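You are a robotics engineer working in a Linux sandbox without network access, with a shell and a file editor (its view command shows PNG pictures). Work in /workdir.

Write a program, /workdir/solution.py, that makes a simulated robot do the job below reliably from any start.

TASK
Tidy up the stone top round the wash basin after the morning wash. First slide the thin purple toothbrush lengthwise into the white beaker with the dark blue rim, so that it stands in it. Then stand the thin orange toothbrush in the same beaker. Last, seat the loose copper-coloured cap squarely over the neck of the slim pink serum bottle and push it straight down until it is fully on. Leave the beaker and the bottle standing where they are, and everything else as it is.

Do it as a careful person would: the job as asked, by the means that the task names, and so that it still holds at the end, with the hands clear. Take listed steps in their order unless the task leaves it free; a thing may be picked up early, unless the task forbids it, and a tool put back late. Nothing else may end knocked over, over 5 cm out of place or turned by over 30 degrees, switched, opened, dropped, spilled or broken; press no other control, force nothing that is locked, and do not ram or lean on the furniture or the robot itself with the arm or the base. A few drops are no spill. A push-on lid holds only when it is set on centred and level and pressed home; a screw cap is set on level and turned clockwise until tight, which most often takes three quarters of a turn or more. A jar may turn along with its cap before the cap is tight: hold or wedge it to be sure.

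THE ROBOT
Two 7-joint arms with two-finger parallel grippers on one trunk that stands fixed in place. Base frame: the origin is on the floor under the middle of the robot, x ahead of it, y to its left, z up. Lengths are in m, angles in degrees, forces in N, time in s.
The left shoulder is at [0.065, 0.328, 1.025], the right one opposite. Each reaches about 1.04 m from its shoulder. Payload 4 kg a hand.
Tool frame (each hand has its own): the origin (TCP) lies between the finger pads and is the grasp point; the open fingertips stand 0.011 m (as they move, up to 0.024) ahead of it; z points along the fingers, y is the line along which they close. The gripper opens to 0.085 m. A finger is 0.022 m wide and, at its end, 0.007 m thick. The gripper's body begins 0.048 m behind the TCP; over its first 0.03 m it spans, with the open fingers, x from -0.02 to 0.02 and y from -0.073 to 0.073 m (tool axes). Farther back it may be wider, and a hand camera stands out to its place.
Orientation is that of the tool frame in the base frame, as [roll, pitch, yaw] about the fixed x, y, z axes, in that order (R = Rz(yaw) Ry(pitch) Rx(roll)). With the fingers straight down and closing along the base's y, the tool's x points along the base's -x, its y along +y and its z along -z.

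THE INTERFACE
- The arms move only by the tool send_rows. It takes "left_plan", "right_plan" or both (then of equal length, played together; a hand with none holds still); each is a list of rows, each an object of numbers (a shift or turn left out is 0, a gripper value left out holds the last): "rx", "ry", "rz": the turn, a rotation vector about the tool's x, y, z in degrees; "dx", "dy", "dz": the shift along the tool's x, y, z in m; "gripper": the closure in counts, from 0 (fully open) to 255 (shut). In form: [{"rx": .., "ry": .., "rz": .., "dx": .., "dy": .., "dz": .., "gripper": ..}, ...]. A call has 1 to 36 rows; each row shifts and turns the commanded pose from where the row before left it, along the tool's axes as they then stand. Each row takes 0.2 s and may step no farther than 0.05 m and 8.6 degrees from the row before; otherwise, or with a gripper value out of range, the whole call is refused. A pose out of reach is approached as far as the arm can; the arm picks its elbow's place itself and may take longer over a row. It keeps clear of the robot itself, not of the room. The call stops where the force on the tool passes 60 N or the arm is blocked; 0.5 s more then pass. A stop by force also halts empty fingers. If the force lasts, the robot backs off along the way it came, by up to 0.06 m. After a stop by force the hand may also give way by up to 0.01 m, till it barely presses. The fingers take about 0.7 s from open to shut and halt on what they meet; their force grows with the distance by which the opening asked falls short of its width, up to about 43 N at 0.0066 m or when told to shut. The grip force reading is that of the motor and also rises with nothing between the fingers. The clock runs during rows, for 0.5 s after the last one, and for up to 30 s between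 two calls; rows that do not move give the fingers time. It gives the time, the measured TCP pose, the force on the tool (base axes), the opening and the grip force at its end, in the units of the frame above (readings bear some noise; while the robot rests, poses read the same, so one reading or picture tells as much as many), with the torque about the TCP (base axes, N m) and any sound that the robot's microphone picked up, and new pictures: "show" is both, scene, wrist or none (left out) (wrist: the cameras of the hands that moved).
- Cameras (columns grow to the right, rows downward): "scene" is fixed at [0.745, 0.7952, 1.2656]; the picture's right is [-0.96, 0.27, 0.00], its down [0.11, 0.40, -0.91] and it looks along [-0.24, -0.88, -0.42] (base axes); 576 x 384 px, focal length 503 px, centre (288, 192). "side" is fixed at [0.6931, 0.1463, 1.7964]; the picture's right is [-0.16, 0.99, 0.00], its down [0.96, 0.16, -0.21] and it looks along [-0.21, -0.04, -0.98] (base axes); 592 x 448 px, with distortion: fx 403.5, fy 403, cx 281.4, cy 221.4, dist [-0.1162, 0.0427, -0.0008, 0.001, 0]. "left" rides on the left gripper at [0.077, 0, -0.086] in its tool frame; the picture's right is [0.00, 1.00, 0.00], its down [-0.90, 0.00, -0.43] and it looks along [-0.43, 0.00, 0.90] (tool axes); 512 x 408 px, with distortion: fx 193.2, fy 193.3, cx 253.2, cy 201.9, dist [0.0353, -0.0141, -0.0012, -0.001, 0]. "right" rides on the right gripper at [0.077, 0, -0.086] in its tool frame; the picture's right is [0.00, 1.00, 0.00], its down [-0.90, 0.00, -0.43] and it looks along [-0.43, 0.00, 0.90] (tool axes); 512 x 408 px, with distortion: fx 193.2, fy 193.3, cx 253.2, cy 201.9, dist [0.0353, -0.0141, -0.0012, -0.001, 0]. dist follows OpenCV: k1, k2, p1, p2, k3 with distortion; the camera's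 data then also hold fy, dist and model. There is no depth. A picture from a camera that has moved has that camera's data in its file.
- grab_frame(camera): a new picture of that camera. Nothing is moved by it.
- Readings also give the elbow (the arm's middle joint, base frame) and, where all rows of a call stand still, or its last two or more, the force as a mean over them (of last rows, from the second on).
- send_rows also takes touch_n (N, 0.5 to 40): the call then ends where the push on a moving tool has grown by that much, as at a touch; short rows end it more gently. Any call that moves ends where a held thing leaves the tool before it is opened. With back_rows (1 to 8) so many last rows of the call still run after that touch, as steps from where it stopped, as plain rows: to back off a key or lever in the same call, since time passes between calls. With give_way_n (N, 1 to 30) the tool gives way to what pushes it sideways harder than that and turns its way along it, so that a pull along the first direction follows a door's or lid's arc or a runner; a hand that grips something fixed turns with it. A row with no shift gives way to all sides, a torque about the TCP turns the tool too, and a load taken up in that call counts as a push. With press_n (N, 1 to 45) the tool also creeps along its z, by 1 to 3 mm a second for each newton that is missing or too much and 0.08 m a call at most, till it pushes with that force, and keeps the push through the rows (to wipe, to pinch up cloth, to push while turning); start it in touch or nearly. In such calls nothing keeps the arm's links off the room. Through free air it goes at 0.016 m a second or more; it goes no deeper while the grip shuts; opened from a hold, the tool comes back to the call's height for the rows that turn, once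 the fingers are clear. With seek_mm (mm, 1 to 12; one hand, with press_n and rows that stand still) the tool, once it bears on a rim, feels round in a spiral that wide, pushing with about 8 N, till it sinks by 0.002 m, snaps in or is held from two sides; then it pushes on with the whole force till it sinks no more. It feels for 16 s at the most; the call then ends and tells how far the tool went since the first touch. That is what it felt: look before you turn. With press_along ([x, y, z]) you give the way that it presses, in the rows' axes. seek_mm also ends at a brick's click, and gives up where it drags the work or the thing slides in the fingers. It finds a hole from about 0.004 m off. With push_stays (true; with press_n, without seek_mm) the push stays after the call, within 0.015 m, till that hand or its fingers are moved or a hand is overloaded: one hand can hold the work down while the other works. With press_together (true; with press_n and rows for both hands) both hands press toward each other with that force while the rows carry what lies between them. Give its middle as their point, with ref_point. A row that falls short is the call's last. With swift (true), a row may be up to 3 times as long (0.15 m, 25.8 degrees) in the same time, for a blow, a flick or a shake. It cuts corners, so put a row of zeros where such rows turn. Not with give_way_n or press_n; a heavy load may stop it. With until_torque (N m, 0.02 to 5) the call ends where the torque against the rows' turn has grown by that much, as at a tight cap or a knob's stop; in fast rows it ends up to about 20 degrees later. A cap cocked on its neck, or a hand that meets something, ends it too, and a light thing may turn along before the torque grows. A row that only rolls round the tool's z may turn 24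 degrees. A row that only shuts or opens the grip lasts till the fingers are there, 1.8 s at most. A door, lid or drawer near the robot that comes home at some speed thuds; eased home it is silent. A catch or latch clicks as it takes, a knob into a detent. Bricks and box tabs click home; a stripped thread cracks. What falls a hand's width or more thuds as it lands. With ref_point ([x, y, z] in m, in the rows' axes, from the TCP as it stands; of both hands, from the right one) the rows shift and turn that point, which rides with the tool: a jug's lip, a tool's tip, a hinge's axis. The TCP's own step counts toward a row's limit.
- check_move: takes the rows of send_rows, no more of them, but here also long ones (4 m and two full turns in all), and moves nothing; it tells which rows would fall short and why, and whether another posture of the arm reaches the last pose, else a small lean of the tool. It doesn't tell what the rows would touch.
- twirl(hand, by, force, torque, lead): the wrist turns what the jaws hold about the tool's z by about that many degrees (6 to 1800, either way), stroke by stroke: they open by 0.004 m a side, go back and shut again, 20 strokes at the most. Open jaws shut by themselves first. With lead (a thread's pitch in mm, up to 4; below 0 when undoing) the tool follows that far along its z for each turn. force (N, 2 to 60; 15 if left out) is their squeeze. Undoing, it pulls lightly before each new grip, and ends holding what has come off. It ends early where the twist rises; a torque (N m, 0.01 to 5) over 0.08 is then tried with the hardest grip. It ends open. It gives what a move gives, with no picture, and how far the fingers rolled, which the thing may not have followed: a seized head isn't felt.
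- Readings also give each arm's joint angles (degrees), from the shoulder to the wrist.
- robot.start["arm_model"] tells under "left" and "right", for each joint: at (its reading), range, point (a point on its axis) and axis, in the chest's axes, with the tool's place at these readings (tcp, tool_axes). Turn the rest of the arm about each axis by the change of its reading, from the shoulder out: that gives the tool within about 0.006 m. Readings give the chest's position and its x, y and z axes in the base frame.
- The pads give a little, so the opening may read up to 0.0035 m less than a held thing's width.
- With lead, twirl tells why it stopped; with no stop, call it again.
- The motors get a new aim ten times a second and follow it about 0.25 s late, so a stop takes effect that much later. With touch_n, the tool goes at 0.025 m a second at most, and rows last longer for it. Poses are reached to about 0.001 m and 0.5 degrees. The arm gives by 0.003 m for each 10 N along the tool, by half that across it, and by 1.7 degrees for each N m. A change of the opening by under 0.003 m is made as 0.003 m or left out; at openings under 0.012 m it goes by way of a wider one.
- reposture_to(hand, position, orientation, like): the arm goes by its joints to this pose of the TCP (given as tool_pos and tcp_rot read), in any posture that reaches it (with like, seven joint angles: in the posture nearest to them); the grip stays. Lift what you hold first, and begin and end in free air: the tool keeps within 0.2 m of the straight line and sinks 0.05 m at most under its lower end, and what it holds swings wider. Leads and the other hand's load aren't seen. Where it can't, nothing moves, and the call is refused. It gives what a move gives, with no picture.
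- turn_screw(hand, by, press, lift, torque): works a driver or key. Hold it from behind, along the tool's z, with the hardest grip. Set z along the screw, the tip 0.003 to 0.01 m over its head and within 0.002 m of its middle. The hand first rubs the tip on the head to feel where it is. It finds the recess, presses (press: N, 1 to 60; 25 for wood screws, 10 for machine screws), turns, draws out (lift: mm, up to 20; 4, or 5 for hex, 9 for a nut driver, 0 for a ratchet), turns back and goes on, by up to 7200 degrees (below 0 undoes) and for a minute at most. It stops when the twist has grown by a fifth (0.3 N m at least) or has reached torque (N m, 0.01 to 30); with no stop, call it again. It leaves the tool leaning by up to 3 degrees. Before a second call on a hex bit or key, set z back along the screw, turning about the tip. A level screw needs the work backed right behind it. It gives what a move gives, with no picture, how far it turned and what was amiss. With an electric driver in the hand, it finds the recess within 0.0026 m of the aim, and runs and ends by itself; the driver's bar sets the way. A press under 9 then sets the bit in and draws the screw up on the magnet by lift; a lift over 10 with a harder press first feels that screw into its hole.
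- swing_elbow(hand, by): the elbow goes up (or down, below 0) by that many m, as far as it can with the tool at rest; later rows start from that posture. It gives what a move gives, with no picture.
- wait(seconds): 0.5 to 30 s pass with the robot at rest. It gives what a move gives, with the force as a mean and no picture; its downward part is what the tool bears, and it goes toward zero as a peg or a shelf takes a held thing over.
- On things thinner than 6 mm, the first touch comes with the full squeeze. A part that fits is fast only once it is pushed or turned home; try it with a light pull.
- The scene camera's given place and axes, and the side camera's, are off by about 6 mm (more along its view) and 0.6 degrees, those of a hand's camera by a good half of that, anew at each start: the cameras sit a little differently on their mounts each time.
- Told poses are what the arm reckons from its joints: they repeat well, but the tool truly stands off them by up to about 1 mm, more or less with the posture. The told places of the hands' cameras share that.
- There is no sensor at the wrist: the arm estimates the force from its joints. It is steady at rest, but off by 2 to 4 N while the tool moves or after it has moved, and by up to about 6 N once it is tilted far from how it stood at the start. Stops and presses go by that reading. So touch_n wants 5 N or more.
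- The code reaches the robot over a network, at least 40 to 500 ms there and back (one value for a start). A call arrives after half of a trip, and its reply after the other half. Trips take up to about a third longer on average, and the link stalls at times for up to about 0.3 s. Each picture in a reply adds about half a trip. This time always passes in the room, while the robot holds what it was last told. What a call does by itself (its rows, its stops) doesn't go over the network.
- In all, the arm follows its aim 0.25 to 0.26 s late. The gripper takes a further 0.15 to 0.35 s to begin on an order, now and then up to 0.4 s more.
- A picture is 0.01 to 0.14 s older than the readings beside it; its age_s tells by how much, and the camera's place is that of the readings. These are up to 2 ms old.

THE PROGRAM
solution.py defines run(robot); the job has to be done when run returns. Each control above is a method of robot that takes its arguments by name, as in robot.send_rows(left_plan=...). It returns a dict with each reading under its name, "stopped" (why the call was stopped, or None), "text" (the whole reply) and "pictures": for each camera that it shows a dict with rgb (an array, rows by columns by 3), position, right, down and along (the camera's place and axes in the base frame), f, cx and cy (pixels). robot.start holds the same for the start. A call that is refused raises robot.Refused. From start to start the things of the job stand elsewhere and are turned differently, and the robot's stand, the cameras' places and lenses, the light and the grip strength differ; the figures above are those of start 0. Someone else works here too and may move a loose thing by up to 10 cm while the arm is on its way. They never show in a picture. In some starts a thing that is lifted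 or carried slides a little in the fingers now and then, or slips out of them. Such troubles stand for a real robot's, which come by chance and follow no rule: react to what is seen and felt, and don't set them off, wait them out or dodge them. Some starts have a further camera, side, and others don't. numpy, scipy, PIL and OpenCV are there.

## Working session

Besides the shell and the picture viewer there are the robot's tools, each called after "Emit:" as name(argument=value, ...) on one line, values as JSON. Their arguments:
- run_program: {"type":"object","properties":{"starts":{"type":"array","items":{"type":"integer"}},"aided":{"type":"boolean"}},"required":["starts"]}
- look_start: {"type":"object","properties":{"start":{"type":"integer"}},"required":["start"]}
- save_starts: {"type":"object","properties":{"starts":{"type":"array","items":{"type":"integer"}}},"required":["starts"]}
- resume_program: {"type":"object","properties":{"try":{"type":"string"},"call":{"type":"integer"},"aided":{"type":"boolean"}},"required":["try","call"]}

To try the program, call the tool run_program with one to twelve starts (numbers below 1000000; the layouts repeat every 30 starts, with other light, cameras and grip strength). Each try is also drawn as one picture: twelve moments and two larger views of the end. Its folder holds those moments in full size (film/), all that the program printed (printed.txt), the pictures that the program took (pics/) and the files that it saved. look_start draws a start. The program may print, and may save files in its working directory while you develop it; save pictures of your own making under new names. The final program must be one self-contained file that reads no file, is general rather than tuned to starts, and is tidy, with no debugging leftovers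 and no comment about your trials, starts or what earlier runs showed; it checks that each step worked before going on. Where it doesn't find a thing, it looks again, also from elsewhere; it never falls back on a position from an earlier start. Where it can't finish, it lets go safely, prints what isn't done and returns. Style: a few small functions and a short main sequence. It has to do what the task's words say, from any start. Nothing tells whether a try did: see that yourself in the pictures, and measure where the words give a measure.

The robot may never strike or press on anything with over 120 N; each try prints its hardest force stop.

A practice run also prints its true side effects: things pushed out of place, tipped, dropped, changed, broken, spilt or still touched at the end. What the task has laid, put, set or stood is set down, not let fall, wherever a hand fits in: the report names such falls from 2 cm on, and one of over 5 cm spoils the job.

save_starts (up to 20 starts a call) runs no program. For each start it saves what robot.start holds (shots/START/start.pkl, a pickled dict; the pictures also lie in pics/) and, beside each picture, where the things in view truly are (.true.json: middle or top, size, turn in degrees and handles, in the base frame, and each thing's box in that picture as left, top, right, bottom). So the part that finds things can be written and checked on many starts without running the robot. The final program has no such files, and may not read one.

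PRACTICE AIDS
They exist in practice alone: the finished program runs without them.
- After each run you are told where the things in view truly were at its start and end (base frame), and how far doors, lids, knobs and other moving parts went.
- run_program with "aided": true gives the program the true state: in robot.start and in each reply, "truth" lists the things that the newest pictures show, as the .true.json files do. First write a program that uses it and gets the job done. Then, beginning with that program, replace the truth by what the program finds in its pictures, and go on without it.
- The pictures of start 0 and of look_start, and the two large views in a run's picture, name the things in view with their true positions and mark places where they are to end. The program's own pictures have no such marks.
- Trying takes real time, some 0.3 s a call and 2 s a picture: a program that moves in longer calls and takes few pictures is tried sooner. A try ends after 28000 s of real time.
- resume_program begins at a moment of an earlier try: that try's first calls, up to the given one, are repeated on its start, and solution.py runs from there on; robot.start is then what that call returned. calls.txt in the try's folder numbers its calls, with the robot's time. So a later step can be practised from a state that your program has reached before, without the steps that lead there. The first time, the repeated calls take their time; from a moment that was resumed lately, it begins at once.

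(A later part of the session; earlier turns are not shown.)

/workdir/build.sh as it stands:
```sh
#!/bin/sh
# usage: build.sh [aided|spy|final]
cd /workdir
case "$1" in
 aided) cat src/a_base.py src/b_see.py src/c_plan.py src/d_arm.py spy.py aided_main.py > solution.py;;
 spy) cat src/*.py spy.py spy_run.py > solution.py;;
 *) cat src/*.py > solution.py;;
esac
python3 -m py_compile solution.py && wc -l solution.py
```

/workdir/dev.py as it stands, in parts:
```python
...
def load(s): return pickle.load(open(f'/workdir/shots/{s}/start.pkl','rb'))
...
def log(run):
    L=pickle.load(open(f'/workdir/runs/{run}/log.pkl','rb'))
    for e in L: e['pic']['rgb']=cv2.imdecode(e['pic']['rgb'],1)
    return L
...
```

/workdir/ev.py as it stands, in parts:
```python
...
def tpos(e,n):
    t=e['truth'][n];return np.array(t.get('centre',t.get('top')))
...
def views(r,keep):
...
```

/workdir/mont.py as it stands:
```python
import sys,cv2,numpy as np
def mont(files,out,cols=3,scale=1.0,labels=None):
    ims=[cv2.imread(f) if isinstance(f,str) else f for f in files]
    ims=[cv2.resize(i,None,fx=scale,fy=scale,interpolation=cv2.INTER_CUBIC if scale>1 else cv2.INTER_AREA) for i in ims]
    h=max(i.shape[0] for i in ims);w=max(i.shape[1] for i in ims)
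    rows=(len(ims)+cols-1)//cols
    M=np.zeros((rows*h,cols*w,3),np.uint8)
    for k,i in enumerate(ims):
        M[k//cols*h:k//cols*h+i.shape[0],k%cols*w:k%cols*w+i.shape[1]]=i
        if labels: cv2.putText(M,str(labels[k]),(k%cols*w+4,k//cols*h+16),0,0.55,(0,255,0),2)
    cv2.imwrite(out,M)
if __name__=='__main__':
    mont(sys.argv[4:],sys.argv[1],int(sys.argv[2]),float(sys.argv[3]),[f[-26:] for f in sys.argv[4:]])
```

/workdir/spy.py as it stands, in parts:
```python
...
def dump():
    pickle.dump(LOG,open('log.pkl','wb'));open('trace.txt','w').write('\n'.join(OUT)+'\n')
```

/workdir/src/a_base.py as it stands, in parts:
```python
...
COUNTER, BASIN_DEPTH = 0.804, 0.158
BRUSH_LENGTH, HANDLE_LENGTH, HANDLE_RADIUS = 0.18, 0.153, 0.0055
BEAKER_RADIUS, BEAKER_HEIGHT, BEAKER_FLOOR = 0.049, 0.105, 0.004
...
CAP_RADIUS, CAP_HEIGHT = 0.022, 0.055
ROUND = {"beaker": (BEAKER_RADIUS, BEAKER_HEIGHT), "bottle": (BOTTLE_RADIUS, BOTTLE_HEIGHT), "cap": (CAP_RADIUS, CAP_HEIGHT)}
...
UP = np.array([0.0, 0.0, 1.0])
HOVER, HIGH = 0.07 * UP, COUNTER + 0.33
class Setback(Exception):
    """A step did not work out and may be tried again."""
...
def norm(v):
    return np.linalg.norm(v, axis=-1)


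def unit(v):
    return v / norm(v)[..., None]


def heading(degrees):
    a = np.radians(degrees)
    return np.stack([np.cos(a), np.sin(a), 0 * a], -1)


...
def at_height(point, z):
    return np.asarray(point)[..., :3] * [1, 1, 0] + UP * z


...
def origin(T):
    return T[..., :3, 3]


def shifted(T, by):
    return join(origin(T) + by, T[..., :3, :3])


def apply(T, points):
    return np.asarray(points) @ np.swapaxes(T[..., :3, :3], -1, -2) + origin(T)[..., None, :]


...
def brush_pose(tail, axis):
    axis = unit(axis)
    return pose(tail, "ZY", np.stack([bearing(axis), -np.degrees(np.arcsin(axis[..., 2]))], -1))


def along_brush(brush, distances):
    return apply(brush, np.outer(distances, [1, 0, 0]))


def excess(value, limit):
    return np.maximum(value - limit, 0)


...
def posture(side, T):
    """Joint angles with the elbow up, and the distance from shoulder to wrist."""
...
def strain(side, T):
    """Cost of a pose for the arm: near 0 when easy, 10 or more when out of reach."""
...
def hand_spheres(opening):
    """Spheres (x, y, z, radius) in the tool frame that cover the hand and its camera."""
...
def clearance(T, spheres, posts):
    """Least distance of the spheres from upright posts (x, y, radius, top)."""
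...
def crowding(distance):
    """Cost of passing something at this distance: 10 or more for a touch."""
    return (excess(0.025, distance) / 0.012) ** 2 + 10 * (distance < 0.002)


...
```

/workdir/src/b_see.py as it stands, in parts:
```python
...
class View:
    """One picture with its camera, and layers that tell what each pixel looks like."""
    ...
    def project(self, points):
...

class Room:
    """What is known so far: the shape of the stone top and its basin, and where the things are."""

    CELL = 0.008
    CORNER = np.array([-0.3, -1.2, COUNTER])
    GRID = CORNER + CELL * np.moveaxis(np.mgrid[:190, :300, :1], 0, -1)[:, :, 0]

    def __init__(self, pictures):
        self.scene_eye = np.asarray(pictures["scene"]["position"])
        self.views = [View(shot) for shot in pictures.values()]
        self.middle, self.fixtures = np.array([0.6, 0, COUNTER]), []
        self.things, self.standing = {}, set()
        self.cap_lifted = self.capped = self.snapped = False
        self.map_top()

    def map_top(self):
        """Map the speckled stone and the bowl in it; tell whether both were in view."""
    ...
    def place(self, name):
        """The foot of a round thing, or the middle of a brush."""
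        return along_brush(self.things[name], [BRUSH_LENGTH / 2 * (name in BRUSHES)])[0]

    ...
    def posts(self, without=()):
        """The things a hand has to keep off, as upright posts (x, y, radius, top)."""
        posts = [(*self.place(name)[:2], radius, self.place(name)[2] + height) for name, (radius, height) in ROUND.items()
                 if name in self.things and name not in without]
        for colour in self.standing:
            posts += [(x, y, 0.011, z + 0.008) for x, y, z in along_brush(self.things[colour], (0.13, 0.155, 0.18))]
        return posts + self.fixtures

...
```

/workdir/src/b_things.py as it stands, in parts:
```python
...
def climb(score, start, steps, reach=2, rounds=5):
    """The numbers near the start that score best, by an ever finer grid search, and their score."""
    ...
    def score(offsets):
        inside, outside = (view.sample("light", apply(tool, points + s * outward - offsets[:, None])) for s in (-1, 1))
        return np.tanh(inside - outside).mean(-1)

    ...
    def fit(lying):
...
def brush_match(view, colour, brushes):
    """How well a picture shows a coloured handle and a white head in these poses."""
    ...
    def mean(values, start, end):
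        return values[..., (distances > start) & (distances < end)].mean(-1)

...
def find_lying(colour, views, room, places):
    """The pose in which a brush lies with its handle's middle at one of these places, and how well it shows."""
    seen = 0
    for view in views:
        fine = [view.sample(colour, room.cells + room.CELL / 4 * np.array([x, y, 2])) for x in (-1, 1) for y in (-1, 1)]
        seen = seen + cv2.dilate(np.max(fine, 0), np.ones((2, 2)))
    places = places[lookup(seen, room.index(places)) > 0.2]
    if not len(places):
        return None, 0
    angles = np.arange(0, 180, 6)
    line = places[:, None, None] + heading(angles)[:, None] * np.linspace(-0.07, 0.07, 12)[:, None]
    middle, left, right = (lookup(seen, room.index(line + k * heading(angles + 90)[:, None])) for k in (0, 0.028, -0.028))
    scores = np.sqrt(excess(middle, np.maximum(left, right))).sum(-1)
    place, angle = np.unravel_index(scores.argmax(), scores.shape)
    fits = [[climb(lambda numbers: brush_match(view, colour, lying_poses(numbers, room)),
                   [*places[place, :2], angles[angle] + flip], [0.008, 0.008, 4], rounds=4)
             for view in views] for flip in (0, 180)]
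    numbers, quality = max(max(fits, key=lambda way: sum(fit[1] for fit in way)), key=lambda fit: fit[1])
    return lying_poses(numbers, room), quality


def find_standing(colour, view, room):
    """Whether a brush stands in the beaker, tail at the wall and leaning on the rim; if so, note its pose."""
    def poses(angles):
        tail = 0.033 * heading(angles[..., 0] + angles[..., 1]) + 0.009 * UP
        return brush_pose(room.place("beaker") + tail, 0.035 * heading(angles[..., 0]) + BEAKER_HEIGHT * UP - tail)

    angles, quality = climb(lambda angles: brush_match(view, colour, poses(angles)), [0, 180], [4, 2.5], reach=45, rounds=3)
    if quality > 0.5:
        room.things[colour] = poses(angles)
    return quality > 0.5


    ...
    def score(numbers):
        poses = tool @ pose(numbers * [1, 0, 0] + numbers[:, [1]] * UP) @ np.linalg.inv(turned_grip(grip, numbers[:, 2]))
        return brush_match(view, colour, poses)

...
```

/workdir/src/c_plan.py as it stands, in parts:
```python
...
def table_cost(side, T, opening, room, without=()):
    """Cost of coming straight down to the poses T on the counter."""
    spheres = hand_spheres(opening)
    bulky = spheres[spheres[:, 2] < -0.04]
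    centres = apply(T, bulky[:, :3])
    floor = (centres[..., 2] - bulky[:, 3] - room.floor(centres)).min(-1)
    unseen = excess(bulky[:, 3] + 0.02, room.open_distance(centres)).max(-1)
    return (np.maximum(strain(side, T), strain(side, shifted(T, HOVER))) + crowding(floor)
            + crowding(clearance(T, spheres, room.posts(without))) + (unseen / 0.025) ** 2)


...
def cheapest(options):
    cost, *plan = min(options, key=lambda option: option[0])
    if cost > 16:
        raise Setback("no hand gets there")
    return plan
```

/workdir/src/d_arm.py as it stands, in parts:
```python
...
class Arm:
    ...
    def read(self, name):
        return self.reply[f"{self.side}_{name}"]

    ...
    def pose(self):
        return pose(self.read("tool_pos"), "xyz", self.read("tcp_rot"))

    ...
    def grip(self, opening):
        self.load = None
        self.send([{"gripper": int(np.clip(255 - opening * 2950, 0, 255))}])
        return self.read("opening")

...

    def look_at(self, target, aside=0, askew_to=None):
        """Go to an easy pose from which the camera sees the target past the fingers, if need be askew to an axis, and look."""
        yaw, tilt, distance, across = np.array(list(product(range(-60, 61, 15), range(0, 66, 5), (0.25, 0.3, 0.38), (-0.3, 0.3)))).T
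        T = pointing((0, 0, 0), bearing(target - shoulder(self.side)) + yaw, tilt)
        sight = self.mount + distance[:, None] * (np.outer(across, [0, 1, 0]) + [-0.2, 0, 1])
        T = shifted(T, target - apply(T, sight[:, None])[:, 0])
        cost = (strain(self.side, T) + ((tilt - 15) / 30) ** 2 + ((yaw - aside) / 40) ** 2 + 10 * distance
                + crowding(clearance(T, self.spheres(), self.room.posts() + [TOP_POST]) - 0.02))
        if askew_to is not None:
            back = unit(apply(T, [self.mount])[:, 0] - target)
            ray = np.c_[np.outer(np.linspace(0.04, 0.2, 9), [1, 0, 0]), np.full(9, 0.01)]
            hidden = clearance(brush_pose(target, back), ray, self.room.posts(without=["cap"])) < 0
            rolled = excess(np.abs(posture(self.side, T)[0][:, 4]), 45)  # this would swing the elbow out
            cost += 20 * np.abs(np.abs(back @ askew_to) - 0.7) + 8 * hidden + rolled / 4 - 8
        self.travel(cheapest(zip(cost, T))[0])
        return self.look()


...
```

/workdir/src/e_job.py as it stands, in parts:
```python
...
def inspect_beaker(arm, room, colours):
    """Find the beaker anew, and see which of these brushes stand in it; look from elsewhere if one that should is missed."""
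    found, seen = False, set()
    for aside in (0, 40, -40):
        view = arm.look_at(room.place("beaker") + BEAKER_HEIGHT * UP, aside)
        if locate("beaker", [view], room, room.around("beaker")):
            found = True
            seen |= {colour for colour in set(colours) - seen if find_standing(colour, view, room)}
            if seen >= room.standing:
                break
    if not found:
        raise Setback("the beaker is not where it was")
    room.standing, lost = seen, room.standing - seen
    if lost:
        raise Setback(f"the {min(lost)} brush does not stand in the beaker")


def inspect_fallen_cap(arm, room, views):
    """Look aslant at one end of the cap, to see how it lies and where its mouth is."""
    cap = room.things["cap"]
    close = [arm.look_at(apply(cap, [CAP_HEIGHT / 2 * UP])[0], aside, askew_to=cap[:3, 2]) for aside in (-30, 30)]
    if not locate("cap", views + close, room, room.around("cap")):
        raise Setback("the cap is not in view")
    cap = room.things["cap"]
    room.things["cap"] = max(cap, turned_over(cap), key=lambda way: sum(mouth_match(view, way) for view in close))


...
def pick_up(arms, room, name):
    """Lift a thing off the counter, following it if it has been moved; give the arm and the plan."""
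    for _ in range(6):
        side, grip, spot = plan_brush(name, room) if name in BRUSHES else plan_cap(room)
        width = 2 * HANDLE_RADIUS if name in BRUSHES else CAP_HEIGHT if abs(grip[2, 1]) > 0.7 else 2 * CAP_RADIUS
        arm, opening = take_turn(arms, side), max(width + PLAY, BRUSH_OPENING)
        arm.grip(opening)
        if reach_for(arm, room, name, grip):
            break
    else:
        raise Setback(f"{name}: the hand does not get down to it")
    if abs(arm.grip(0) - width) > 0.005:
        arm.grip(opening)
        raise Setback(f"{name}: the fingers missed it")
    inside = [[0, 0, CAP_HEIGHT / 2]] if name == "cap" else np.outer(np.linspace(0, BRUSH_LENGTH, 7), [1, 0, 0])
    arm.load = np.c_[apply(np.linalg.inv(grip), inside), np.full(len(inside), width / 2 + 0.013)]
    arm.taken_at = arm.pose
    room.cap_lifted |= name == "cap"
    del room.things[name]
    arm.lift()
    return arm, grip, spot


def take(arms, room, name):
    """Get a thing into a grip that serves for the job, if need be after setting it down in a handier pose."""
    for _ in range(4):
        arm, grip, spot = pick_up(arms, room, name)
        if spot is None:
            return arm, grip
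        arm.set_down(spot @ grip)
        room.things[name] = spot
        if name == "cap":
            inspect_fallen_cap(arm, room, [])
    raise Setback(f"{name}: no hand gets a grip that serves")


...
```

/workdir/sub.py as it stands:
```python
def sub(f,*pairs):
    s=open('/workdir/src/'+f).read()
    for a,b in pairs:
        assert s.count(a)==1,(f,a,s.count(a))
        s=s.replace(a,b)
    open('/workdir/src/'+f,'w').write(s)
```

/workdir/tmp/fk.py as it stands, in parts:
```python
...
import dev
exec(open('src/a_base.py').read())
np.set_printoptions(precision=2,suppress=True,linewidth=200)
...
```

```bash
cd /workdir && cat > tmp/s3.py <<'E'
exec(open('ev.py').read())
np.set_printoptions(precision=2)
D=pickle.load(open('tmp/S.pkl','rb'))
R=[]
for d in D:
    v=View(dict(d['pic'],rgb=cv2.imdecode(d['pic']['rgb'],1)));v.eye=d['eye'];B=d['b']
    def poses(angles):
        tail = 0.033 * heading(angles[..., 0] + angles[..., 1]) + 0.009 * UP
        return brush_pose(B + tail, 0.035 * heading(angles[..., 0]) + BEAKER_HEIGHT * UP - tail)
    row=[]
    for p in (0,0.25,0.5,1):
        def sc(a):
            T=poses(a);s=norm(np.cross(T[:,:3,0],unit(along_brush(T,[0.09])[:,0]-v.eye)))
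            return brush_match(v,d['c'],T)*s**p
        a,q=climb(sc,[0,180],[4,2.5],reach=45,rounds=3);T=poses(a)
        err=norm(along_brush(T,[0.18])[0]-along_brush(d['true'],[0.18])[0])*1000
        row+=[q,brush_match(v,d['c'],T[None])[0],err]
    s=norm(np.cross(d['true'][:3,0],unit(along_brush(d['true'],[0.09])[0]-v.eye)))
    R.append([d['st'],s]+row)
R=np.array(R);pickle.dump(R,open('tmp/SR.pkl','wb'))
st=R[:,0]>0
for k,p in enumerate((0,.25,.5,1)):
    q,raw,err=R[:,2+3*k:5+3*k].T
    print(p,'neg max',np.sort(q[~st])[-4:],'raw',np.sort(raw[~st])[-4:],'pos low',np.sort(q[st])[:8],'err>25',(err[st]>25).sum(),'med',np.median(err[st]))
for d,r in zip(D,R):
    if r[0] and max(r[4::3])>25: print(d['r'],round(d['t']),d['c'],r[1:])
E
time python3 tmp/s3.py
```

```text
0 neg max [0.04 0.06 0.06 0.09] raw [0.04 0.06 0.06 0.09] pos low [0.   0.   0.   0.28 0.32 0.37 0.57 0.64] err>25 10 med 3.857387176255433
0.25 neg max [0.04 0.05 0.05 0.08] raw [0.04 0.06 0.06 0.09] pos low [0.   0.   0.   0.14 0.17 0.18 0.33 0.48] err>25 3 med 3.754651752163839
0.5 neg max [0.04 0.04 0.05 0.07] raw [0.04 0.05 0.06 0.09] pos low [0.   0.   0.   0.07 0.09 0.09 0.2  0.32] err>25 3 med 3.754651752163839
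1 neg max [0.03 0.03 0.04 0.05] raw [0.04 0.04 0.05 0.07] pos low [0.   0.   0.   0.05 0.05 0.05 0.1  0.15] err>25 8 med 3.6516729041028735
028_start101 88 purple [  0.86   0.83   0.83 138.31   0.71   0.74   4.85   0.69   0.74   4.85   0.65   0.74   4.85]
028_start101 109 purple [  0.86   0.8    0.8  138.51   0.7    0.72   4.59   0.67   0.72   4.59   0.63   0.72   4.59]
028_start119 126 purple [ 0.65  1.04  1.04 27.47  0.82  0.9   3.35  0.74  0.9   3.1   0.6   0.9   3.1 ]
028_start119 169 purple [ 0.87  0.67  0.67 45.62  0.62  0.64  2.1   0.6   0.64  2.1   0.56  0.64  2.1 ]
028_start119 169 orange [ 0.12  0.37  0.37  7.37  0.18  0.36  7.24  0.09  0.36  7.24  0.05  0.1  57.14]
028_start119 172 purple [ 0.87  0.73  0.73 45.85  0.61  0.63  2.25  0.59  0.63  2.25  0.55  0.63  2.25]
028_start119 172 orange [  0.13   0.32   0.32   7.51   0.17   0.32   7.39   0.09   0.32   7.39   0.05   0.06 128.74]
028_start119 176 purple [ 0.76  0.89  0.89 37.5   0.73  0.78  3.74  0.68  0.78  3.74  0.6   0.77  3.85]
028_start119 176 orange [  0.15   0.28   0.28  13.6    0.14   0.28  13.36   0.07   0.27  12.84   0.05   0.06 133.52]
015_start2 111 purple [ 0.67  0.    0.   98.3   0.    0.   98.3   0.    0.   98.3   0.    0.   98.3 ]
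015_start2 184 purple [ 0.66  0.    0.   98.18  0.    0.   98.18  0.    0.   98.18  0.    0.   98.18]
015_start2 259 purple [ 0.66  0.    0.   98.17  0.    0.   98.17  0.    0.   98.17  0.    0.   98.17]
015_start29 201 purple [ 0.87  0.76  0.76 44.07  0.74  0.76  1.96  0.72  0.76  1.96  0.68  0.76  1.96]
015_start29 201 orange [ 0.19  0.57  0.57  5.97  0.33  0.57  5.97  0.2   0.57  5.91  0.1   0.21 37.98]
013_start22 158 orange [  0.22   0.73   0.73   7.87   0.48   0.73   7.05   0.32   0.73   7.05   0.15   0.2  108.58]
real	8m49.531s
user	7m25.160s
sys	1m24.550s
```

```bash
cd /workdir && cat > tmp/s4.py <<'E'
exec(open('ev.py').read())
D=[d for d in pickle.load(open('tmp/S.pkl','rb')) if d['r']=='015_start2' and d['c']=='purple' and d['st']]
ims=[]
for d in D[:6]:
    rgb=cv2.imdecode(d['pic']['rgb'],1);v=View(dict(d['pic'],rgb=rgb));v.eye=d['eye'];im=rgb[...,::-1].copy()
    for p in v.project(along_brush(d['true'],[0,0.18])): cv2.circle(im,(int(p[0]),int(p[1])),4,(0,255,0),1)
    ims.append(im);print(d['t'],v.layers['purple'].max(),(v.layers['stone']>0).mean())
mont(ims,'tmp/a.png',3,1,[str(d['t']) for d in D[:6]])
E
python3 tmp/s4.py
```

```text
88.6 1.0 0.2944479549632353
110.8 0.0 0.2881481694240196
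114.5 1.0 0.35364487591911764
119.4 1.0 0.26311657475490197
161.9 1.0 0.29495538449754904
184.2 0.0 0.2878370098039216
```

View /workdir/tmp/a.png

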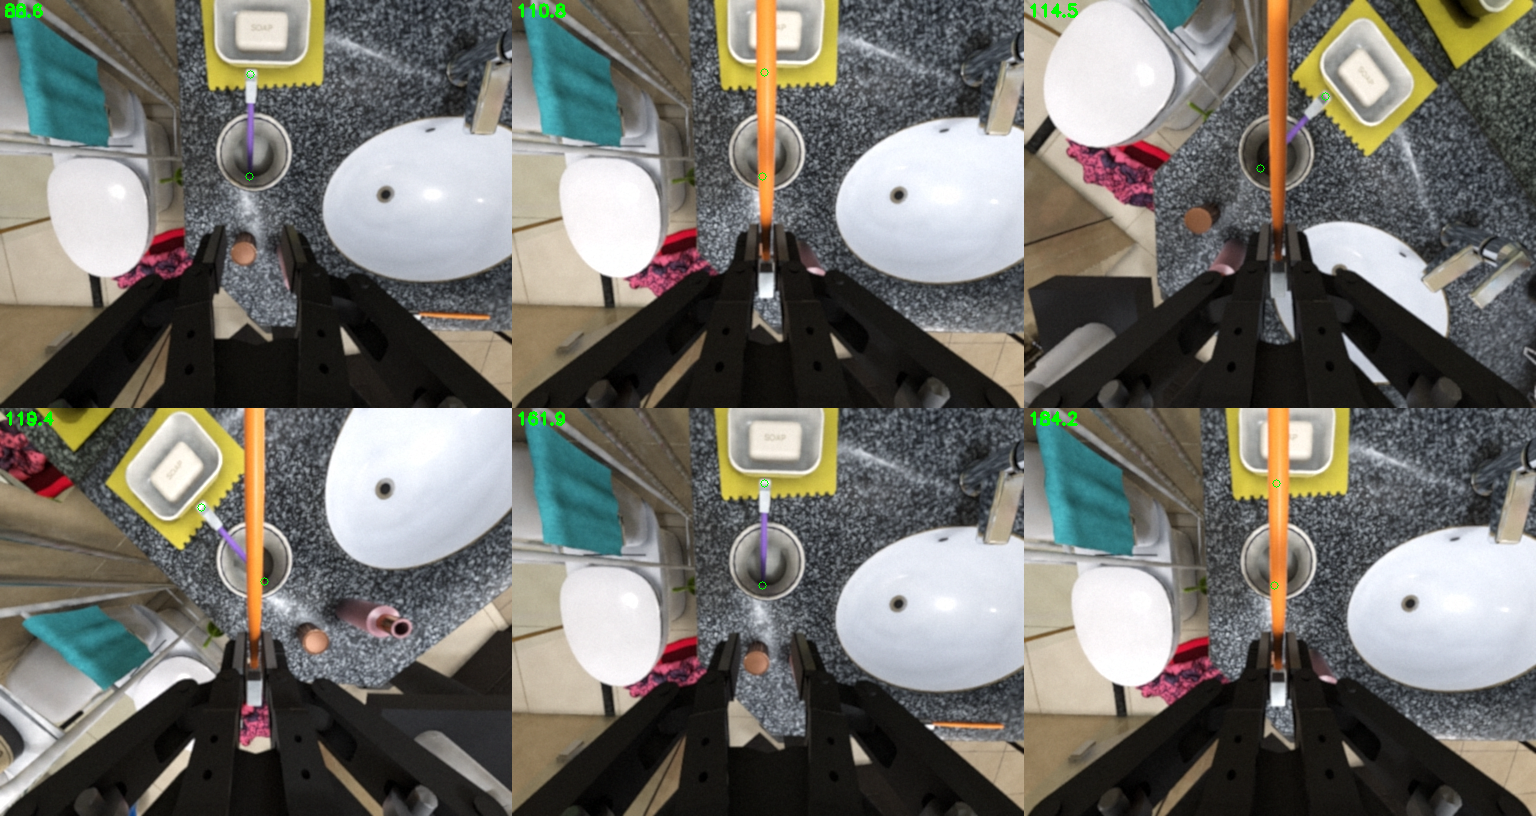

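```bash
cd /workdir && rm tmp/S.pkl && python3 - <<'E'
from sub import sub
sub('b_things.py',
("""    angles, quality = climb(lambda angles: brush_match(view, colour, poses(angles)), [0, 180], [4, 2.5], reach=45, rounds=3)
    if quality > 0.5:
        room.things[colour] = poses(angles)
    return quality > 0.5
""","""    def score(angles):  # a brush seen end on would fit into any patch of its colour
        T = poses(angles)
        side_on = norm(np.cross(T[:, :3, 0], unit(along_brush(T, [BRUSH_LENGTH / 2])[:, 0] - view.eye)))
        return brush_match(view, colour, T) * side_on**0.3

    angles, quality = climb(score, [0, 180], [4, 2.5], reach=45, rounds=3)
    if quality > 0.3:
        room.things[colour] = poses(angles)
    return quality > 0.3
"""),
("""    numbers, quality = max(max(fits, key=lambda way: sum(fit[1] for fit in way)), key=lambda fit: fit[1])
""","""    known = room.things[colour][:3, 0] if colour in room.things else UP  # in doubt, the head is where it was
    way = max(fits, key=lambda way: sum(fit[1] for fit in way) + 0.15 * heading(way[0][0][2]) @ known)
    numbers, quality = max(way, key=lambda fit: fit[1])
"""))
sub('b_see.py' if 'class Room' in open('src/b_see.py').read() else 'a_base.py',
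("self.things, self.standing = {}, set()","self.things, self.standing, self.failed_grips = {}, set(), []"))
sub('c_plan.py',
("""    return (np.maximum(strain(side, T), strain(side, shifted(T, HOVER))) + crowding(floor)
            + crowding(clearance(T, spheres, room.posts(without))) + (unseen / 0.025) ** 2)
""","""    tried = sum((norm(origin(T - old)) < 0.03) * excess(T[..., :3, 0] @ old[:3, 0], 0) for old in room.failed_grips)
    return (np.maximum(strain(side, T), strain(side, shifted(T, HOVER))) + crowding(floor)
            + crowding(clearance(T, spheres, room.posts(without))) + (unseen / 0.025) ** 2 + tried)
"""))
sub('d_arm.py',
("""    def look_at(self, target, aside=0, askew_to=None):
        \"\"\"Go to an easy pose from which the camera sees the target past the fingers, if need be askew to an axis, and look.\"\"\"
""","""    def look_round(self, target, count=3, askew_to=None):
        \"\"\"Look at the target past the fingers from one easy pose after another, if need be askew to an axis.\"\"\"
"""),
("""        cost = (strain(self.side, T) + ((tilt - 15) / 30) ** 2 + ((yaw - aside) / 40) ** 2 + 10 * distance
""","""        back = unit(apply(T, [self.mount])[:, 0] - target)
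        cost = (strain(self.side, T) + ((tilt - 15) / 30) ** 2 + (yaw / 40) ** 2 + 10 * distance
"""),
("""            back = unit(apply(T, [self.mount])[:, 0] - target)
            ray =""","""            ray ="""),
("""        self.travel(cheapest(zip(cost, T))[0])
        return self.look()
""","""        for _ in range(count):
            goal, way = cheapest(zip(cost, T, back))
            self.travel(goal)
            yield self.look()
            cost += 50 * excess(back @ way, 0.9)
"""))
sub('e_job.py',
("""    for aside in (0, 40, -40):
        view = arm.look_at(room.place("beaker") + BEAKER_HEIGHT * UP, aside)
""","""    for view in arm.look_round(room.place("beaker") + BEAKER_HEIGHT * UP):
"""),
("""    close = [arm.look_at(apply(cap, [CAP_HEIGHT / 2 * UP])[0], aside, askew_to=cap[:3, 2]) for aside in (-30, 30)]
""","""    close = list(arm.look_round(apply(cap, [CAP_HEIGHT / 2 * UP])[0], count=2, askew_to=cap[:3, 2]))
"""),
("""    for aside in (0, 40, -40):
        view = arm.look_at(room.place("cap") + CAP_HEIGHT * UP, aside)
""","""    for view in arm.look_round(room.place("cap") + CAP_HEIGHT * UP):
"""),
("""    for _ in range(6):
        side, grip, spot""","""    for _ in range(4):
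        side, grip, spot"""),
("""        arm.grip(opening)
        if reach_for""","""        arm.grip(opening)
        room.failed_grips.append(room.things[name] @ grip)
        if reach_for"""),
("""        raise Setback(f"{name}: the fingers missed it")
""","""        raise Setback(f"{name}: the fingers missed it")
    room.failed_grips.pop()
"""))
E
cat > tmp/l1.py <<'E'
exec(open('ev.py').read())
np.set_printoptions(precision=2)
for r,side in (('028_start119','right'),('028_start119','left'),('028_start101','right'),('028_start114','right'),('028_start114','left'),('028_start107','left')):
    L=dev.log(r);room=Room({e['cam']:e['pic'] for e in L[:4] if e['t']==0})
    V=views(r,lambda e:e['tag'].startswith('survey') and e['t']>0)[:3];room.views+=[v for e,v in V];room.map_top()
    for n in ROUND: room.things[n]=pose(at_height(tpos(V[-1][0],n),COUNTER))
    class A(Arm):
        def __init__(s): s.side=side;s.room=room;s.mount=np.array([.077,0,-.086]);s.load=None
        def spheres(s): return hand_spheres(.04)
        def travel(s,g): s.g=g
        def look(s): return s.g
    P=room.place('beaker')+BEAKER_HEIGHT*UP
    for g in A().look_round(P): print(r,side,unit(apply(g,[[.077,0,-.086]])[0]-P),posture(side,g)[0].round(),round(float(strain(side,g)),1))
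E
python3 tmp/l1.py
```

```text
028_start119 right [-0.56 -0.22  0.8 ] [ 32.  54.   0.  45. -19.  39.  27.] 0.2
028_start119 right [-0.34 -0.57  0.75] [ 27.  53.   0.  54. -13.  24.  16.] 0.1
028_start119 right [-0.82  0.01  0.57] [  51.   59.    0.   61.   92.   29. -107.] 0.5
028_start119 left [-0.34 -0.25  0.91] [14. 41.  0. 56.  5. 53. -9.] 0.0
028_start119 left [-0.27  0.31  0.91] [-1. 41.  0. 56. -5. 53.  9.] 0.0
028_start119 left [-0.65  0.13  0.75] [ -8.  34.   0.  91. -69.  35.  97.] 0.3
028_start101 right [-0.04 -0.42  0.91] [35. 46.  0. 46. -4. 58.  8.] 0.1
028_start101 right [-0.42  0.    0.91] [49. 46.  0. 46.  4. 58. -8.] 0.1
028_start101 right [-0.52 -0.4   0.75] [ 56.  37.   0.  85.  65.  36. -91.] 0.3
028_start114 right [-0.1  -0.27  0.96] [-15.  37.   0.  53.  -2.  75.   8.] 0.0
028_start114 right [-0.03  0.29  0.96] [ 0. 37.  0. 53.  2. 75. -8.] 0.0
028_start114 right [-0.49  0.22  0.84] [ -9.  16.   0. 108. -32.  20.  44.] 0.2
028_start114 left [-0.21  0.63  0.75] [ 40.  55.   0.  48. -11.  28.  14.] 0.1
028_start114 left [-0.62  0.24  0.75] [ 53.  55.   0.  48.  11.  28. -14.] 0.1
028_start114 left [-0.62  0.55  0.57] [ 43.  53.   0.  75.  57. -21. -47.] 0.3
028_start107 left [ 0.17 -0.24  0.96] [-37.  17.   0.  86.   3.  63. -11.] 0.0
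028_start107 left [-0.25  0.15  0.96] [-57.  17.   0.  86.  -3.  63.  11.] 0.0
028_start107 left [-0.28 -0.38  0.88] [-64.   3.   0. 118. -40.  40.  73.] 0.2
```

```bash
cd /workdir && python3 - <<'E'
from sub import sub
sub('d_arm.py',
("""        cost = (strain(self.side, T) + ((tilt - 15) / 30) ** 2 + (yaw / 40) ** 2 + 10 * distance
""","""        rolled = excess(np.abs(posture(self.side, T)[0][:, 4]), 45)  # this would swing the elbow out
        cost = (strain(self.side, T) + ((tilt - 15) / 30) ** 2 + (yaw / 40) ** 2 + 10 * distance + rolled / 4
"""),
("""            rolled = excess(np.abs(posture(self.side, T)[0][:, 4]), 45)  # this would swing the elbow out
            cost += 20 * np.abs(np.abs(back @ askew_to) - 0.7) + 8 * hidden + rolled / 4 - 8
""","""            cost += 20 * np.abs(np.abs(back @ askew_to) - 0.7) + 8 * hidden - 8
"""))
E
python3 tmp/l1.py | head -9; ./build.sh spy
```

```text
028_start119 right [-0.56 -0.22  0.8 ] [ 32.  54.   0.  45. -19.  39.  27.] 0.2
028_start119 right [-0.34 -0.57  0.75] [ 27.  53.   0.  54. -13.  24.  16.] 0.1
028_start119 right [-0.72  0.05  0.69] [ 50.  59.   0.  46.  48.  34. -62.] 0.3
028_start119 left [-0.34 -0.25  0.91] [14. 41.  0. 56.  5. 53. -9.] 0.0
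028_start119 left [-0.27  0.31  0.91] [-1. 41.  0. 56. -5. 53.  9.] 0.0
028_start119 left [-0.69  0.36  0.63] [ -4.  34.   0. 109.  22. -24. -15.] 0.1
028_start101 right [-0.04 -0.42  0.91] [35. 46.  0. 46. -4. 58.  8.] 0.1
028_start101 right [-0.42  0.    0.91] [49. 46.  0. 46.  4. 58. -8.] 0.1
028_start101 right [-0.34 -0.69  0.63] [ 33.  37.   0. 103.  24. -21. -17.] 0.1
1274 solution.py
```

Emit:
run_program(starts=[103], aided=true)

```text
start 103: the program ran to its end; ended at 206 s after 85 calls; force stops 0; side effects: none; picture: runs/029_start103/film.png
truly, at the start (base frame, m): toothbrush middle [0.572, 0.091, 0.812], turned -165.0 degrees; white beaker top [0.82, 0.108, 0.808], turned -90.0 degrees; toothbrush middle [0.573, -0.526, 0.812], turned 49.0 degrees; serum bottle middle [0.821, 0.198, 0.871], turned 61.0 degrees; serum cap middle [0.69, 0.158, 0.831], turned -90.0 degrees
truly, at the end (base frame, m): toothbrush middle [0.837, 0.102, 0.887], turned -9.0 degrees; white beaker top [0.82, 0.108, 0.808], turned -90.0 degrees; toothbrush middle [0.839, 0.113, 0.888], turned -8.0 degrees; serum bottle middle [0.82, 0.197, 0.871], turned 61.0 degrees
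truly, parts that move: vanity left door turns from 0 (shut) to 100 (open) degrees: 0 at the start, 0 to 0 on the way, 0 at the end; basin tap lever turns from 0 (shut) to 25 (open) degrees: -0 at the start, -0 to -0 on the way, -0 at the end
Done.
```

Emit:
run_program(starts=[106,119,101,96,98,99,102,104,108,109,111,112], aided=true)

```text
start 106: the program ran to its end; ended at 269 s after 107 calls; force stops 0; side effects: none; picture: runs/030_start106/film.png
truly, at the start (base frame, m): toothbrush middle [0.536, 0.222, 0.812], turned 71.0 degrees; white beaker top [0.803, 0.365, 0.808], turned -157.0 degrees; toothbrush middle [0.557, -0.358, 0.812], turned -140.0 degrees; serum bottle middle [0.709, 0.211, 0.871], turned 103.0 degrees; serum cap middle [0.69, 0.278, 0.831], turned -90.0 degrees; toothbrush beaker middle [0.803, 0.365, 0.857], turned -157.0 degrees
truly, at the end (base frame, m): toothbrush middle [0.821, 0.365, 0.887], turned -5.0 degrees; white beaker top [0.804, 0.364, 0.808], turned -157.0 degrees; toothbrush middle [0.821, 0.353, 0.888], turned -5.0 degrees; serum bottle middle [0.709, 0.211, 0.871], turned 103.0 degrees; face mask sachet middle [0.572, -0.528, 0.878], turned 180.0 degrees
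truly, parts that move: switch box cover turns from 0 (shut) to 120 (open) degrees: -0 at the start, -0 to -0 on the way, -0 at the end; vanity left door turns from 0 (shut) to 100 (open) degrees: 0 at the start, 0 to 0 on the way, 0 at the end; basin tap lever turns from 0 (shut) to 25 (open) degrees: -0 at the start, -0 to -0 on the way, -0 at the end
Done.

start 119: the program ran to its end; ended at 280 s after 110 calls; force stops 0; side effects: none; picture: runs/030_start119/film.png
truly, at the start (base frame, m): toothbrush middle [0.53, -0.057, 0.812], turned -97.0 degrees; white beaker top [0.897, 0.238, 0.808], turned -176.0 degrees; toothbrush middle [0.501, -0.331, 0.812], turned -90.0 degrees; serum bottle middle [0.71, 0.101, 0.871], turned 78.0 degrees; serum cap middle [0.69, 0.213, 0.831], turned -90.0 degrees
truly, at the end (base frame, m): toothbrush middle [0.913, 0.228, 0.887], turned -43.0 degrees; white beaker top [0.897, 0.238, 0.808], turned -176.0 degrees; toothbrush middle [0.905, 0.22, 0.887], turned -44.0 degrees; serum bottle middle [0.71, 0.101, 0.871], turned 78.0 degrees
truly, parts that move: vanity left door turns from 0 (shut) to 100 (open) degrees: 0 at the start, 0 to 0 on the way, 0 at the end; basin tap lever turns from 0 (shut) to 25 (open) degrees: -0 at the start, -0 to -0 on the way, -0 at the end
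Done.

start 101: the program ran to its end; ended at 207 s after 88 calls; force stops 0; side effects: none; picture: runs/030_start101/film.png
truly, at the start (base frame, m): toothbrush middle [0.517, -0.134, 0.812], turned 93.0 degrees; white beaker top [0.704, 0.259, 0.808], turned 3.0 degrees; toothbrush middle [0.591, -0.277, 0.812], turned -100.0 degrees; serum bottle middle [0.768, 0.1, 0.871], turned 66.0 degrees
truly, at the end (base frame, m): toothbrush middle [0.704, 0.278, 0.885], turned 77.0 degrees; white beaker top [0.703, 0.258, 0.808], turned 2.0 degrees; toothbrush middle [0.717, 0.274, 0.888], turned 77.0 degrees; serum bottle middle [0.767, 0.101, 0.871], turned 65.0 degrees
truly, parts that move: vanity left door turns from 0 (shut) to 100 (open) degrees: 0 at the start, 0 to 0 on the way, 0 at the end; basin tap lever turns from 0 (shut) to 25 (open) degrees: -0 at the start, -0 to -0 on the way, -0 at the end
Done.

start 96: the program ran to its end; ended at 221 s after 88 calls; force stops 0; side effects: none; picture: runs/030_start96/film.png
truly, at the start (base frame, m): toothbrush middle [0.563, 0.057, 0.812], turned 60.0 degrees; white beaker top [0.871, 0.114, 0.808], turned 86.0 degrees; toothbrush middle [0.593, -0.414, 0.812], turned -23.0 degrees; serum bottle middle [0.668, 0.259, 0.871], turned -32.0 degrees; serum cap middle [0.69, 0.171, 0.831], turned -90.0 degrees
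truly, at the end (base frame, m): toothbrush middle [0.89, 0.12, 0.887], turned 13.0 degrees; white beaker top [0.873, 0.115, 0.808], turned 87.0 degrees; toothbrush middle [0.856, 0.097, 0.885], turned -156.0 degrees; serum bottle middle [0.669, 0.259, 0.871], turned -32.0 degrees; serum cap middle [0.669, 0.259, 0.937], turned -139.0 degrees
truly, parts that move: switch box cover turns from 0 (shut) to 120 (open) degrees: -0 at the start, -0 to -0 on the way, -0 at the end; basin tap lever turns from 0 (shut) to 25 (open) degrees: -0 at the start, -0 to -0 on the way, -0 at the end
Done.

start 98: the program ran to its end; ended at 254 s after 111 calls; force stops 0; side effects: none; picture: runs/030_start98/film.png
truly, at the start (base frame, m): toothbrush middle [0.533, -0.122, 0.812], turned -104.0 degrees; white beaker top [0.791, 0.161, 0.808], turned -164.0 degrees; toothbrush middle [0.623, -0.351, 0.812], turned -8.0 degrees; serum bottle middle [0.717, 0.35, 0.871], turned 141.0 degrees; serum cap middle [0.69, 0.252, 0.831], turned -90.0 degrees
truly, at the end (base frame, m): toothbrush middle [0.809, 0.166, 0.887], turned 0.0 degrees; white beaker top [0.791, 0.161, 0.808], turned -163.0 degrees; toothbrush middle [0.808, 0.155, 0.887], turned -1.0 degrees; serum bottle middle [0.718, 0.35, 0.871], turned 140.0 degrees
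truly, parts that move: switch box cover turns from 0 (shut) to 120 (open) degrees: -0 at the start, -0 to -0 on the way, -0 at the end; vanity left door turns from 0 (shut) to 100 (open) degrees: 0 at the start, 0 to 0 on the way, 0 at the end; vanity right door turns from 0 (shut) to 84 (open) degrees: 0 at the start, 0 to 0 on the way, 0 at the end; basin tap lever turns from 0 (shut) to 25 (open) degrees: -0 at the start, -0 to -0 on the way, -0 at the end
Setback: it slipped out of the fingers
Done.

start 99: the program ran to its end; ended at 199 s after 95 calls; force stops 0; side effects: none; picture: runs/030_start99/film.png
truly, at the start (base frame, m): toothbrush middle [0.401, 0.433, 0.812], turned 171.0 degrees; white beaker top [0.523, 0.665, 0.808], turned 50.0 degrees; toothbrush middle [0.69, 0.167, 0.812], turned 93.0 degrees; serum bottle middle [0.448, 0.56, 0.871], turned 66.0 degrees; serum cap middle [0.42, 0.627, 0.831], turned -45.0 degrees; toothbrush beaker middle [0.523, 0.665, 0.857], turned 50.0 degrees
truly, at the end (base frame, m): toothbrush middle [0.54, 0.669, 0.887], turned 19.0 degrees; white beaker top [0.523, 0.665, 0.808], turned 49.0 degrees; toothbrush middle [0.538, 0.681, 0.889], turned 16.0 degrees; serum bottle middle [0.447, 0.559, 0.871], turned 66.0 degrees; serum cap middle [0.447, 0.559, 0.937], turned 4.0 degrees
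truly, parts that move: switch box cover turns from 0 (shut) to 120 (open) degrees: -0 at the start, -0 to -0 on the way, -0 at the end; vanity left door turns from 0 (shut) to 100 (open) degrees: 0 at the start, 0 to 0 on the way, 0 at the end; shampoo pump slides from 0 (shut) to 14 (open) mm: -0 at the start, -0 to -0 on the way, -0 at the end; basin tap lever turns from 0 (shut) to 25 (open) degrees: -0 at the start, -0 to -0 on the way, -0 at the end
Done.

start 102: the program ran to its end; ended at 291 s after 130 calls; force stops 0; side effects: none; picture: runs/030_start102/film.png
truly, at the start (base frame, m): toothbrush middle [0.333, 0.518, 0.812], turned -81.0 degrees; white beaker top [0.501, 0.786, 0.808], turned 127.0 degrees; toothbrush middle [0.647, 0.237, 0.812], turned -34.0 degrees; serum bottle middle [0.425, 0.654, 0.871], turned -138.0 degrees; serum cap middle [0.368, 0.679, 0.831], turned -45.0 degrees; toothbrush beaker middle [0.501, 0.786, 0.857], turned 127.0 degrees
truly, at the end (base frame, m): toothbrush middle [0.518, 0.793, 0.887], turned 36.0 degrees; white beaker top [0.501, 0.787, 0.808], turned 127.0 degrees; toothbrush middle [0.512, 0.802, 0.887], turned 37.0 degrees; serum bottle middle [0.425, 0.652, 0.871], turned -138.0 degrees; serum cap middle [0.425, 0.652, 0.937], turned -26.0 degrees
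truly, parts that move: switch box cover turns from 0 (shut) to 120 (open) degrees: -0 at the start, -0 to -0 on the way, -0 at the end; vanity left door turns from 0 (shut) to 100 (open) degrees: 0 at the start, 0 to 0 on the way, 0 at the end; basin tap lever turns from 0 (shut) to 25 (open) degrees: -0 at the start, -0 to -0 on the way, -0 at the end
Setback: purple: no longer in view
Done.

start 104: the program ran to its end; ended at 306 s after 115 calls; force stops 0; side effects: none; picture: runs/030_start104/film.png
truly, at the start (base frame, m): toothbrush middle [0.619, 0.133, 0.812], turned 89.0 degrees; white beaker top [0.787, 0.249, 0.808], turned -161.0 degrees; toothbrush middle [0.538, -0.208, 0.812], turned 63.0 degrees; serum bottle middle [0.81, 0.148, 0.871], turned 117.0 degrees; serum cap middle [0.69, 0.287, 0.831], turned -90.0 degrees
truly, at the end (base frame, m): toothbrush middle [0.804, 0.253, 0.886], turned 15.0 degrees; white beaker top [0.787, 0.248, 0.808], turned -161.0 degrees; toothbrush middle [0.81, 0.24, 0.887], turned 15.0 degrees; serum bottle middle [0.81, 0.148, 0.871], turned 119.0 degrees
truly, parts that move: basin tap lever turns from 0 (shut) to 25 (open) degrees: -0 at the start, -0 to -0 on the way, -0 at the end
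Setback: it slipped out of the fingers
Done.

start 108: the program ran to its end; ended at 189 s after 77 calls; force stops 0; side effects: none; picture: runs/030_start108/film.png
truly, at the start (base frame, m): toothbrush middle [0.6, -0.025, 0.812], turned 143.0 degrees; white beaker top [0.862, 0.204, 0.808], turned -103.0 degrees; toothbrush middle [0.624, -0.182, 0.812], turned 118.0 degrees; serum bottle middle [0.733, 0.146, 0.871], turned 89.0 degrees; serum cap middle [0.695, 0.3, 0.831], turned -90.0 degrees
truly, at the end (base frame, m): toothbrush middle [0.869, 0.187, 0.887], turned -48.0 degrees; white beaker top [0.862, 0.204, 0.808], turned -103.0 degrees; toothbrush middle [0.878, 0.194, 0.887], turned -47.0 degrees; serum bottle middle [0.733, 0.147, 0.871], turned 89.0 degrees
truly, parts that move: switch box cover turns from 0 (shut) to 120 (open) degrees: -0 at the start, -0 to -0 on the way, -0 at the end; vanity left door turns from 0 (shut) to 100 (open) degrees: 0 at the start, 0 to 0 on the way, 0 at the end; basin tap lever turns from 0 (shut) to 25 (open) degrees: -0 at the start, -0 to -0 on the way, -0 at the end
Done.

start 109: the program ran to its end; ended at 215 s after 82 calls; force stops 0; side effects: none; picture: runs/030_start109/film.png
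truly, at the start (base frame, m): toothbrush middle [0.565, 0.007, 0.812], turned -178.0 degrees; white beaker top [0.834, 0.239, 0.808], turned 72.0 degrees; toothbrush middle [0.592, -0.418, 0.812], turned 136.0 degrees; serum bottle middle [0.728, 0.282, 0.871], turned -74.0 degrees; serum cap middle [0.658, 0.25, 0.831], turned -90.0 degrees
truly, at the end (base frame, m): toothbrush middle [0.851, 0.253, 0.887], turned 25.0 degrees; white beaker top [0.837, 0.241, 0.808], turned 72.0 degrees; toothbrush middle [0.826, 0.219, 0.885], turned -138.0 degrees; serum bottle middle [0.728, 0.282, 0.871], turned -74.0 degrees
truly, parts that move: switch box cover turns from 0 (shut) to 120 (open) degrees: -0 at the start, -0 to -0 on the way, -0 at the end; vanity left door turns from 0 (shut) to 100 (open) degrees: 0 at the start, 0 to 0 on the way, 0 at the end; basin tap lever turns from 0 (shut) to 25 (open) degrees: -0 at the start, -0 to -0 on the way, -0 at the end
Done.

start 111: the program ran to its end; ended at 245 s after 111 calls; force stops 0; side effects: none; picture: runs/030_start111/film.png
truly, at the start (base frame, m): toothbrush middle [0.572, 0.136, 0.812], turned 112.0 degrees; white beaker top [0.863, 0.306, 0.808], turned -141.0 degrees; toothbrush middle [0.597, -0.41, 0.812], turned -162.0 degrees; serum bottle middle [0.667, 0.146, 0.871], turned 172.0 degrees; serum cap middle [0.69, 0.217, 0.831], turned -90.0 degrees
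truly, at the end (base frame, m): toothbrush middle [0.882, 0.306, 0.887], turned 7.0 degrees; white beaker top [0.864, 0.306, 0.808], turned -142.0 degrees; toothbrush middle [0.881, 0.316, 0.888], turned 7.0 degrees; serum bottle middle [0.667, 0.145, 0.871], turned 172.0 degrees; serum cap middle [0.667, 0.145, 0.937], turned -40.0 degrees
truly, parts that move: switch box cover turns from 0 (shut) to 120 (open) degrees: -0 at the start, -0 to -0 on the way, -0 at the end; vanity left door turns from 0 (shut) to 100 (open) degrees: 0 at the start, 0 to 0 on the way, 0 at the end; basin tap lever turns from 0 (shut) to 25 (open) degrees: -0 at the start, -0 to -0 on the way, -0 at the end
Done.

start 112: the program ran to its end; ended at 227 s after 87 calls; force stops 0; side effects: none; picture: runs/030_start112/film.png
truly, at the start (base frame, m): toothbrush middle [0.546, -0.094, 0.812], turned 97.0 degrees; white beaker top [0.887, 0.199, 0.808], turned 178.0 degrees; toothbrush middle [0.571, -0.344, 0.812], turned -117.0 degrees; serum bottle middle [0.768, 0.25, 0.871], turned -112.0 degrees; serum cap middle [0.69, 0.16, 0.831], turned -90.0 degrees
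truly, at the end (base frame, m): toothbrush middle [0.905, 0.212, 0.887], turned 43.0 degrees; white beaker top [0.89, 0.202, 0.808], turned 177.0 degrees; toothbrush middle [0.867, 0.193, 0.884], turned -136.0 degrees; serum bottle middle [0.768, 0.25, 0.871], turned -111.0 degrees
truly, parts that move: switch box cover turns from 0 (shut) to 120 (open) degrees: -0 at the start, -0 to -0 on the way, -0 at the end; vanity left door turns from 0 (shut) to 100 (open) degrees: 0 at the start, 0 to 0 on the way, 0 at the end; basin tap lever turns from 0 (shut) to 25 (open) degrees: -0 at the start, -0 to -0 on the way, -0 at the end
Done.
```

```bash
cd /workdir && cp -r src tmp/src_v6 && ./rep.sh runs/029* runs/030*
```

```text
029_start103 pr or cl | J3 48 | cost 2.9 | minq bea0.71 bot0.66 cap0.68 pur1.25 ora1.41 | turn 4.25 0.25 -0.5 | mv 3 14
030_start101 pr or cl | J3 60 | cost 2.9 | minq bea0.51 bot0.83 cap0.63 pur1.43 ora1.45 | turn -0.5 0.0 | mv 1 1
030_start102 pl ol cl | J3 48 | cost 2.5 | minq bea0.68 bot0.89 cap0.57 pur0.46 ora1.46 | turn -4.25 2.25 -4.75 1.5 | mv 116 115
     SETBACK pick_up purple: no longer in view
     SIGHT err [0.5 1.3] tilt 10.0 0 calls 24
030_start104 pl or cl | J3 66 | cost 3.2 | minq bea0.59 bot0.80 cap0.57 pur1.44 ora0.72 | turn -4.5 0.25 -2.0 | mv 1 5
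     SETBACK pick_up it slipped out of the fingers
     CHANGE orange [ 0.141  0.042 -0.142] yaw 54.0 90.0 tilt 94 t 120.2 126.0 survey:
     SIGHT err [-1.9  1. ] tilt 29.999999999999993 0 calls 9
030_start106 pl orR ol cl | J3 82 | cost 3.4 | minq bea0.45 bot0.81 cap0.57 pur1.23 ora1.44 | turn -6.5 -0.5 -3.0 | mv 1 2
030_start108 pl ol cl | J3 28 | cost 2.6 | minq bea0.73 bot0.82 cap0.58 pur1.08 ora1.45 | turn 4.75 0.5 2.75 | mv 164 164
030_start109 pl or cl | J3 20 | cost 3.4 | minq bea0.67 bot0.67 cap0.56 pur1.23 ora1.47 | turn 0.0 0.25 | mv 1 4
030_start111 pl orR ol cl | J3 36 | cost 3.7 | minq bea0.76 bot0.89 cap0.65 pur1.39 ora0.84 | turn -0.75 -2.75 | mv 3 90
030_start112 pl or cl | J3 37 | cost 3.9 | minq bea0.73 bot0.70 cap0.67 pur1.14 ora1.48 | turn 1.25 -8.75 0.25 | mv 89 8
030_start119 pl orR ol cl | J3 68 | cost 2.9 | minq bea0.67 bot0.85 cap0.54 pur1.32 ora1.06 | turn -0.5 -1.0 | mv 1 0
030_start96 pl or cl | J3 68 | cost 4.5 | minq bea0.73 bot0.76 cap0.67 pur1.12 ora1.49 | turn -2.75 -1.75 | mv 1 4
030_start98 pr or cl | J3 53 | cost 3.0 | minq bea0.67 bot0.65 cap0.60 pur1.47 ora1.51 | turn -7.5 -1.0 -3.5 | mv 5 2
     SETBACK pick_up it slipped out of the fingers
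030_start99 pl ol cl | J3 74 | cost 2.9 | minq bea0.58 bot0.97 cap0.65 pur0.77 ora1.53 | turn -6.75 0.0 -6.0 0.5 | mv 91 79
```

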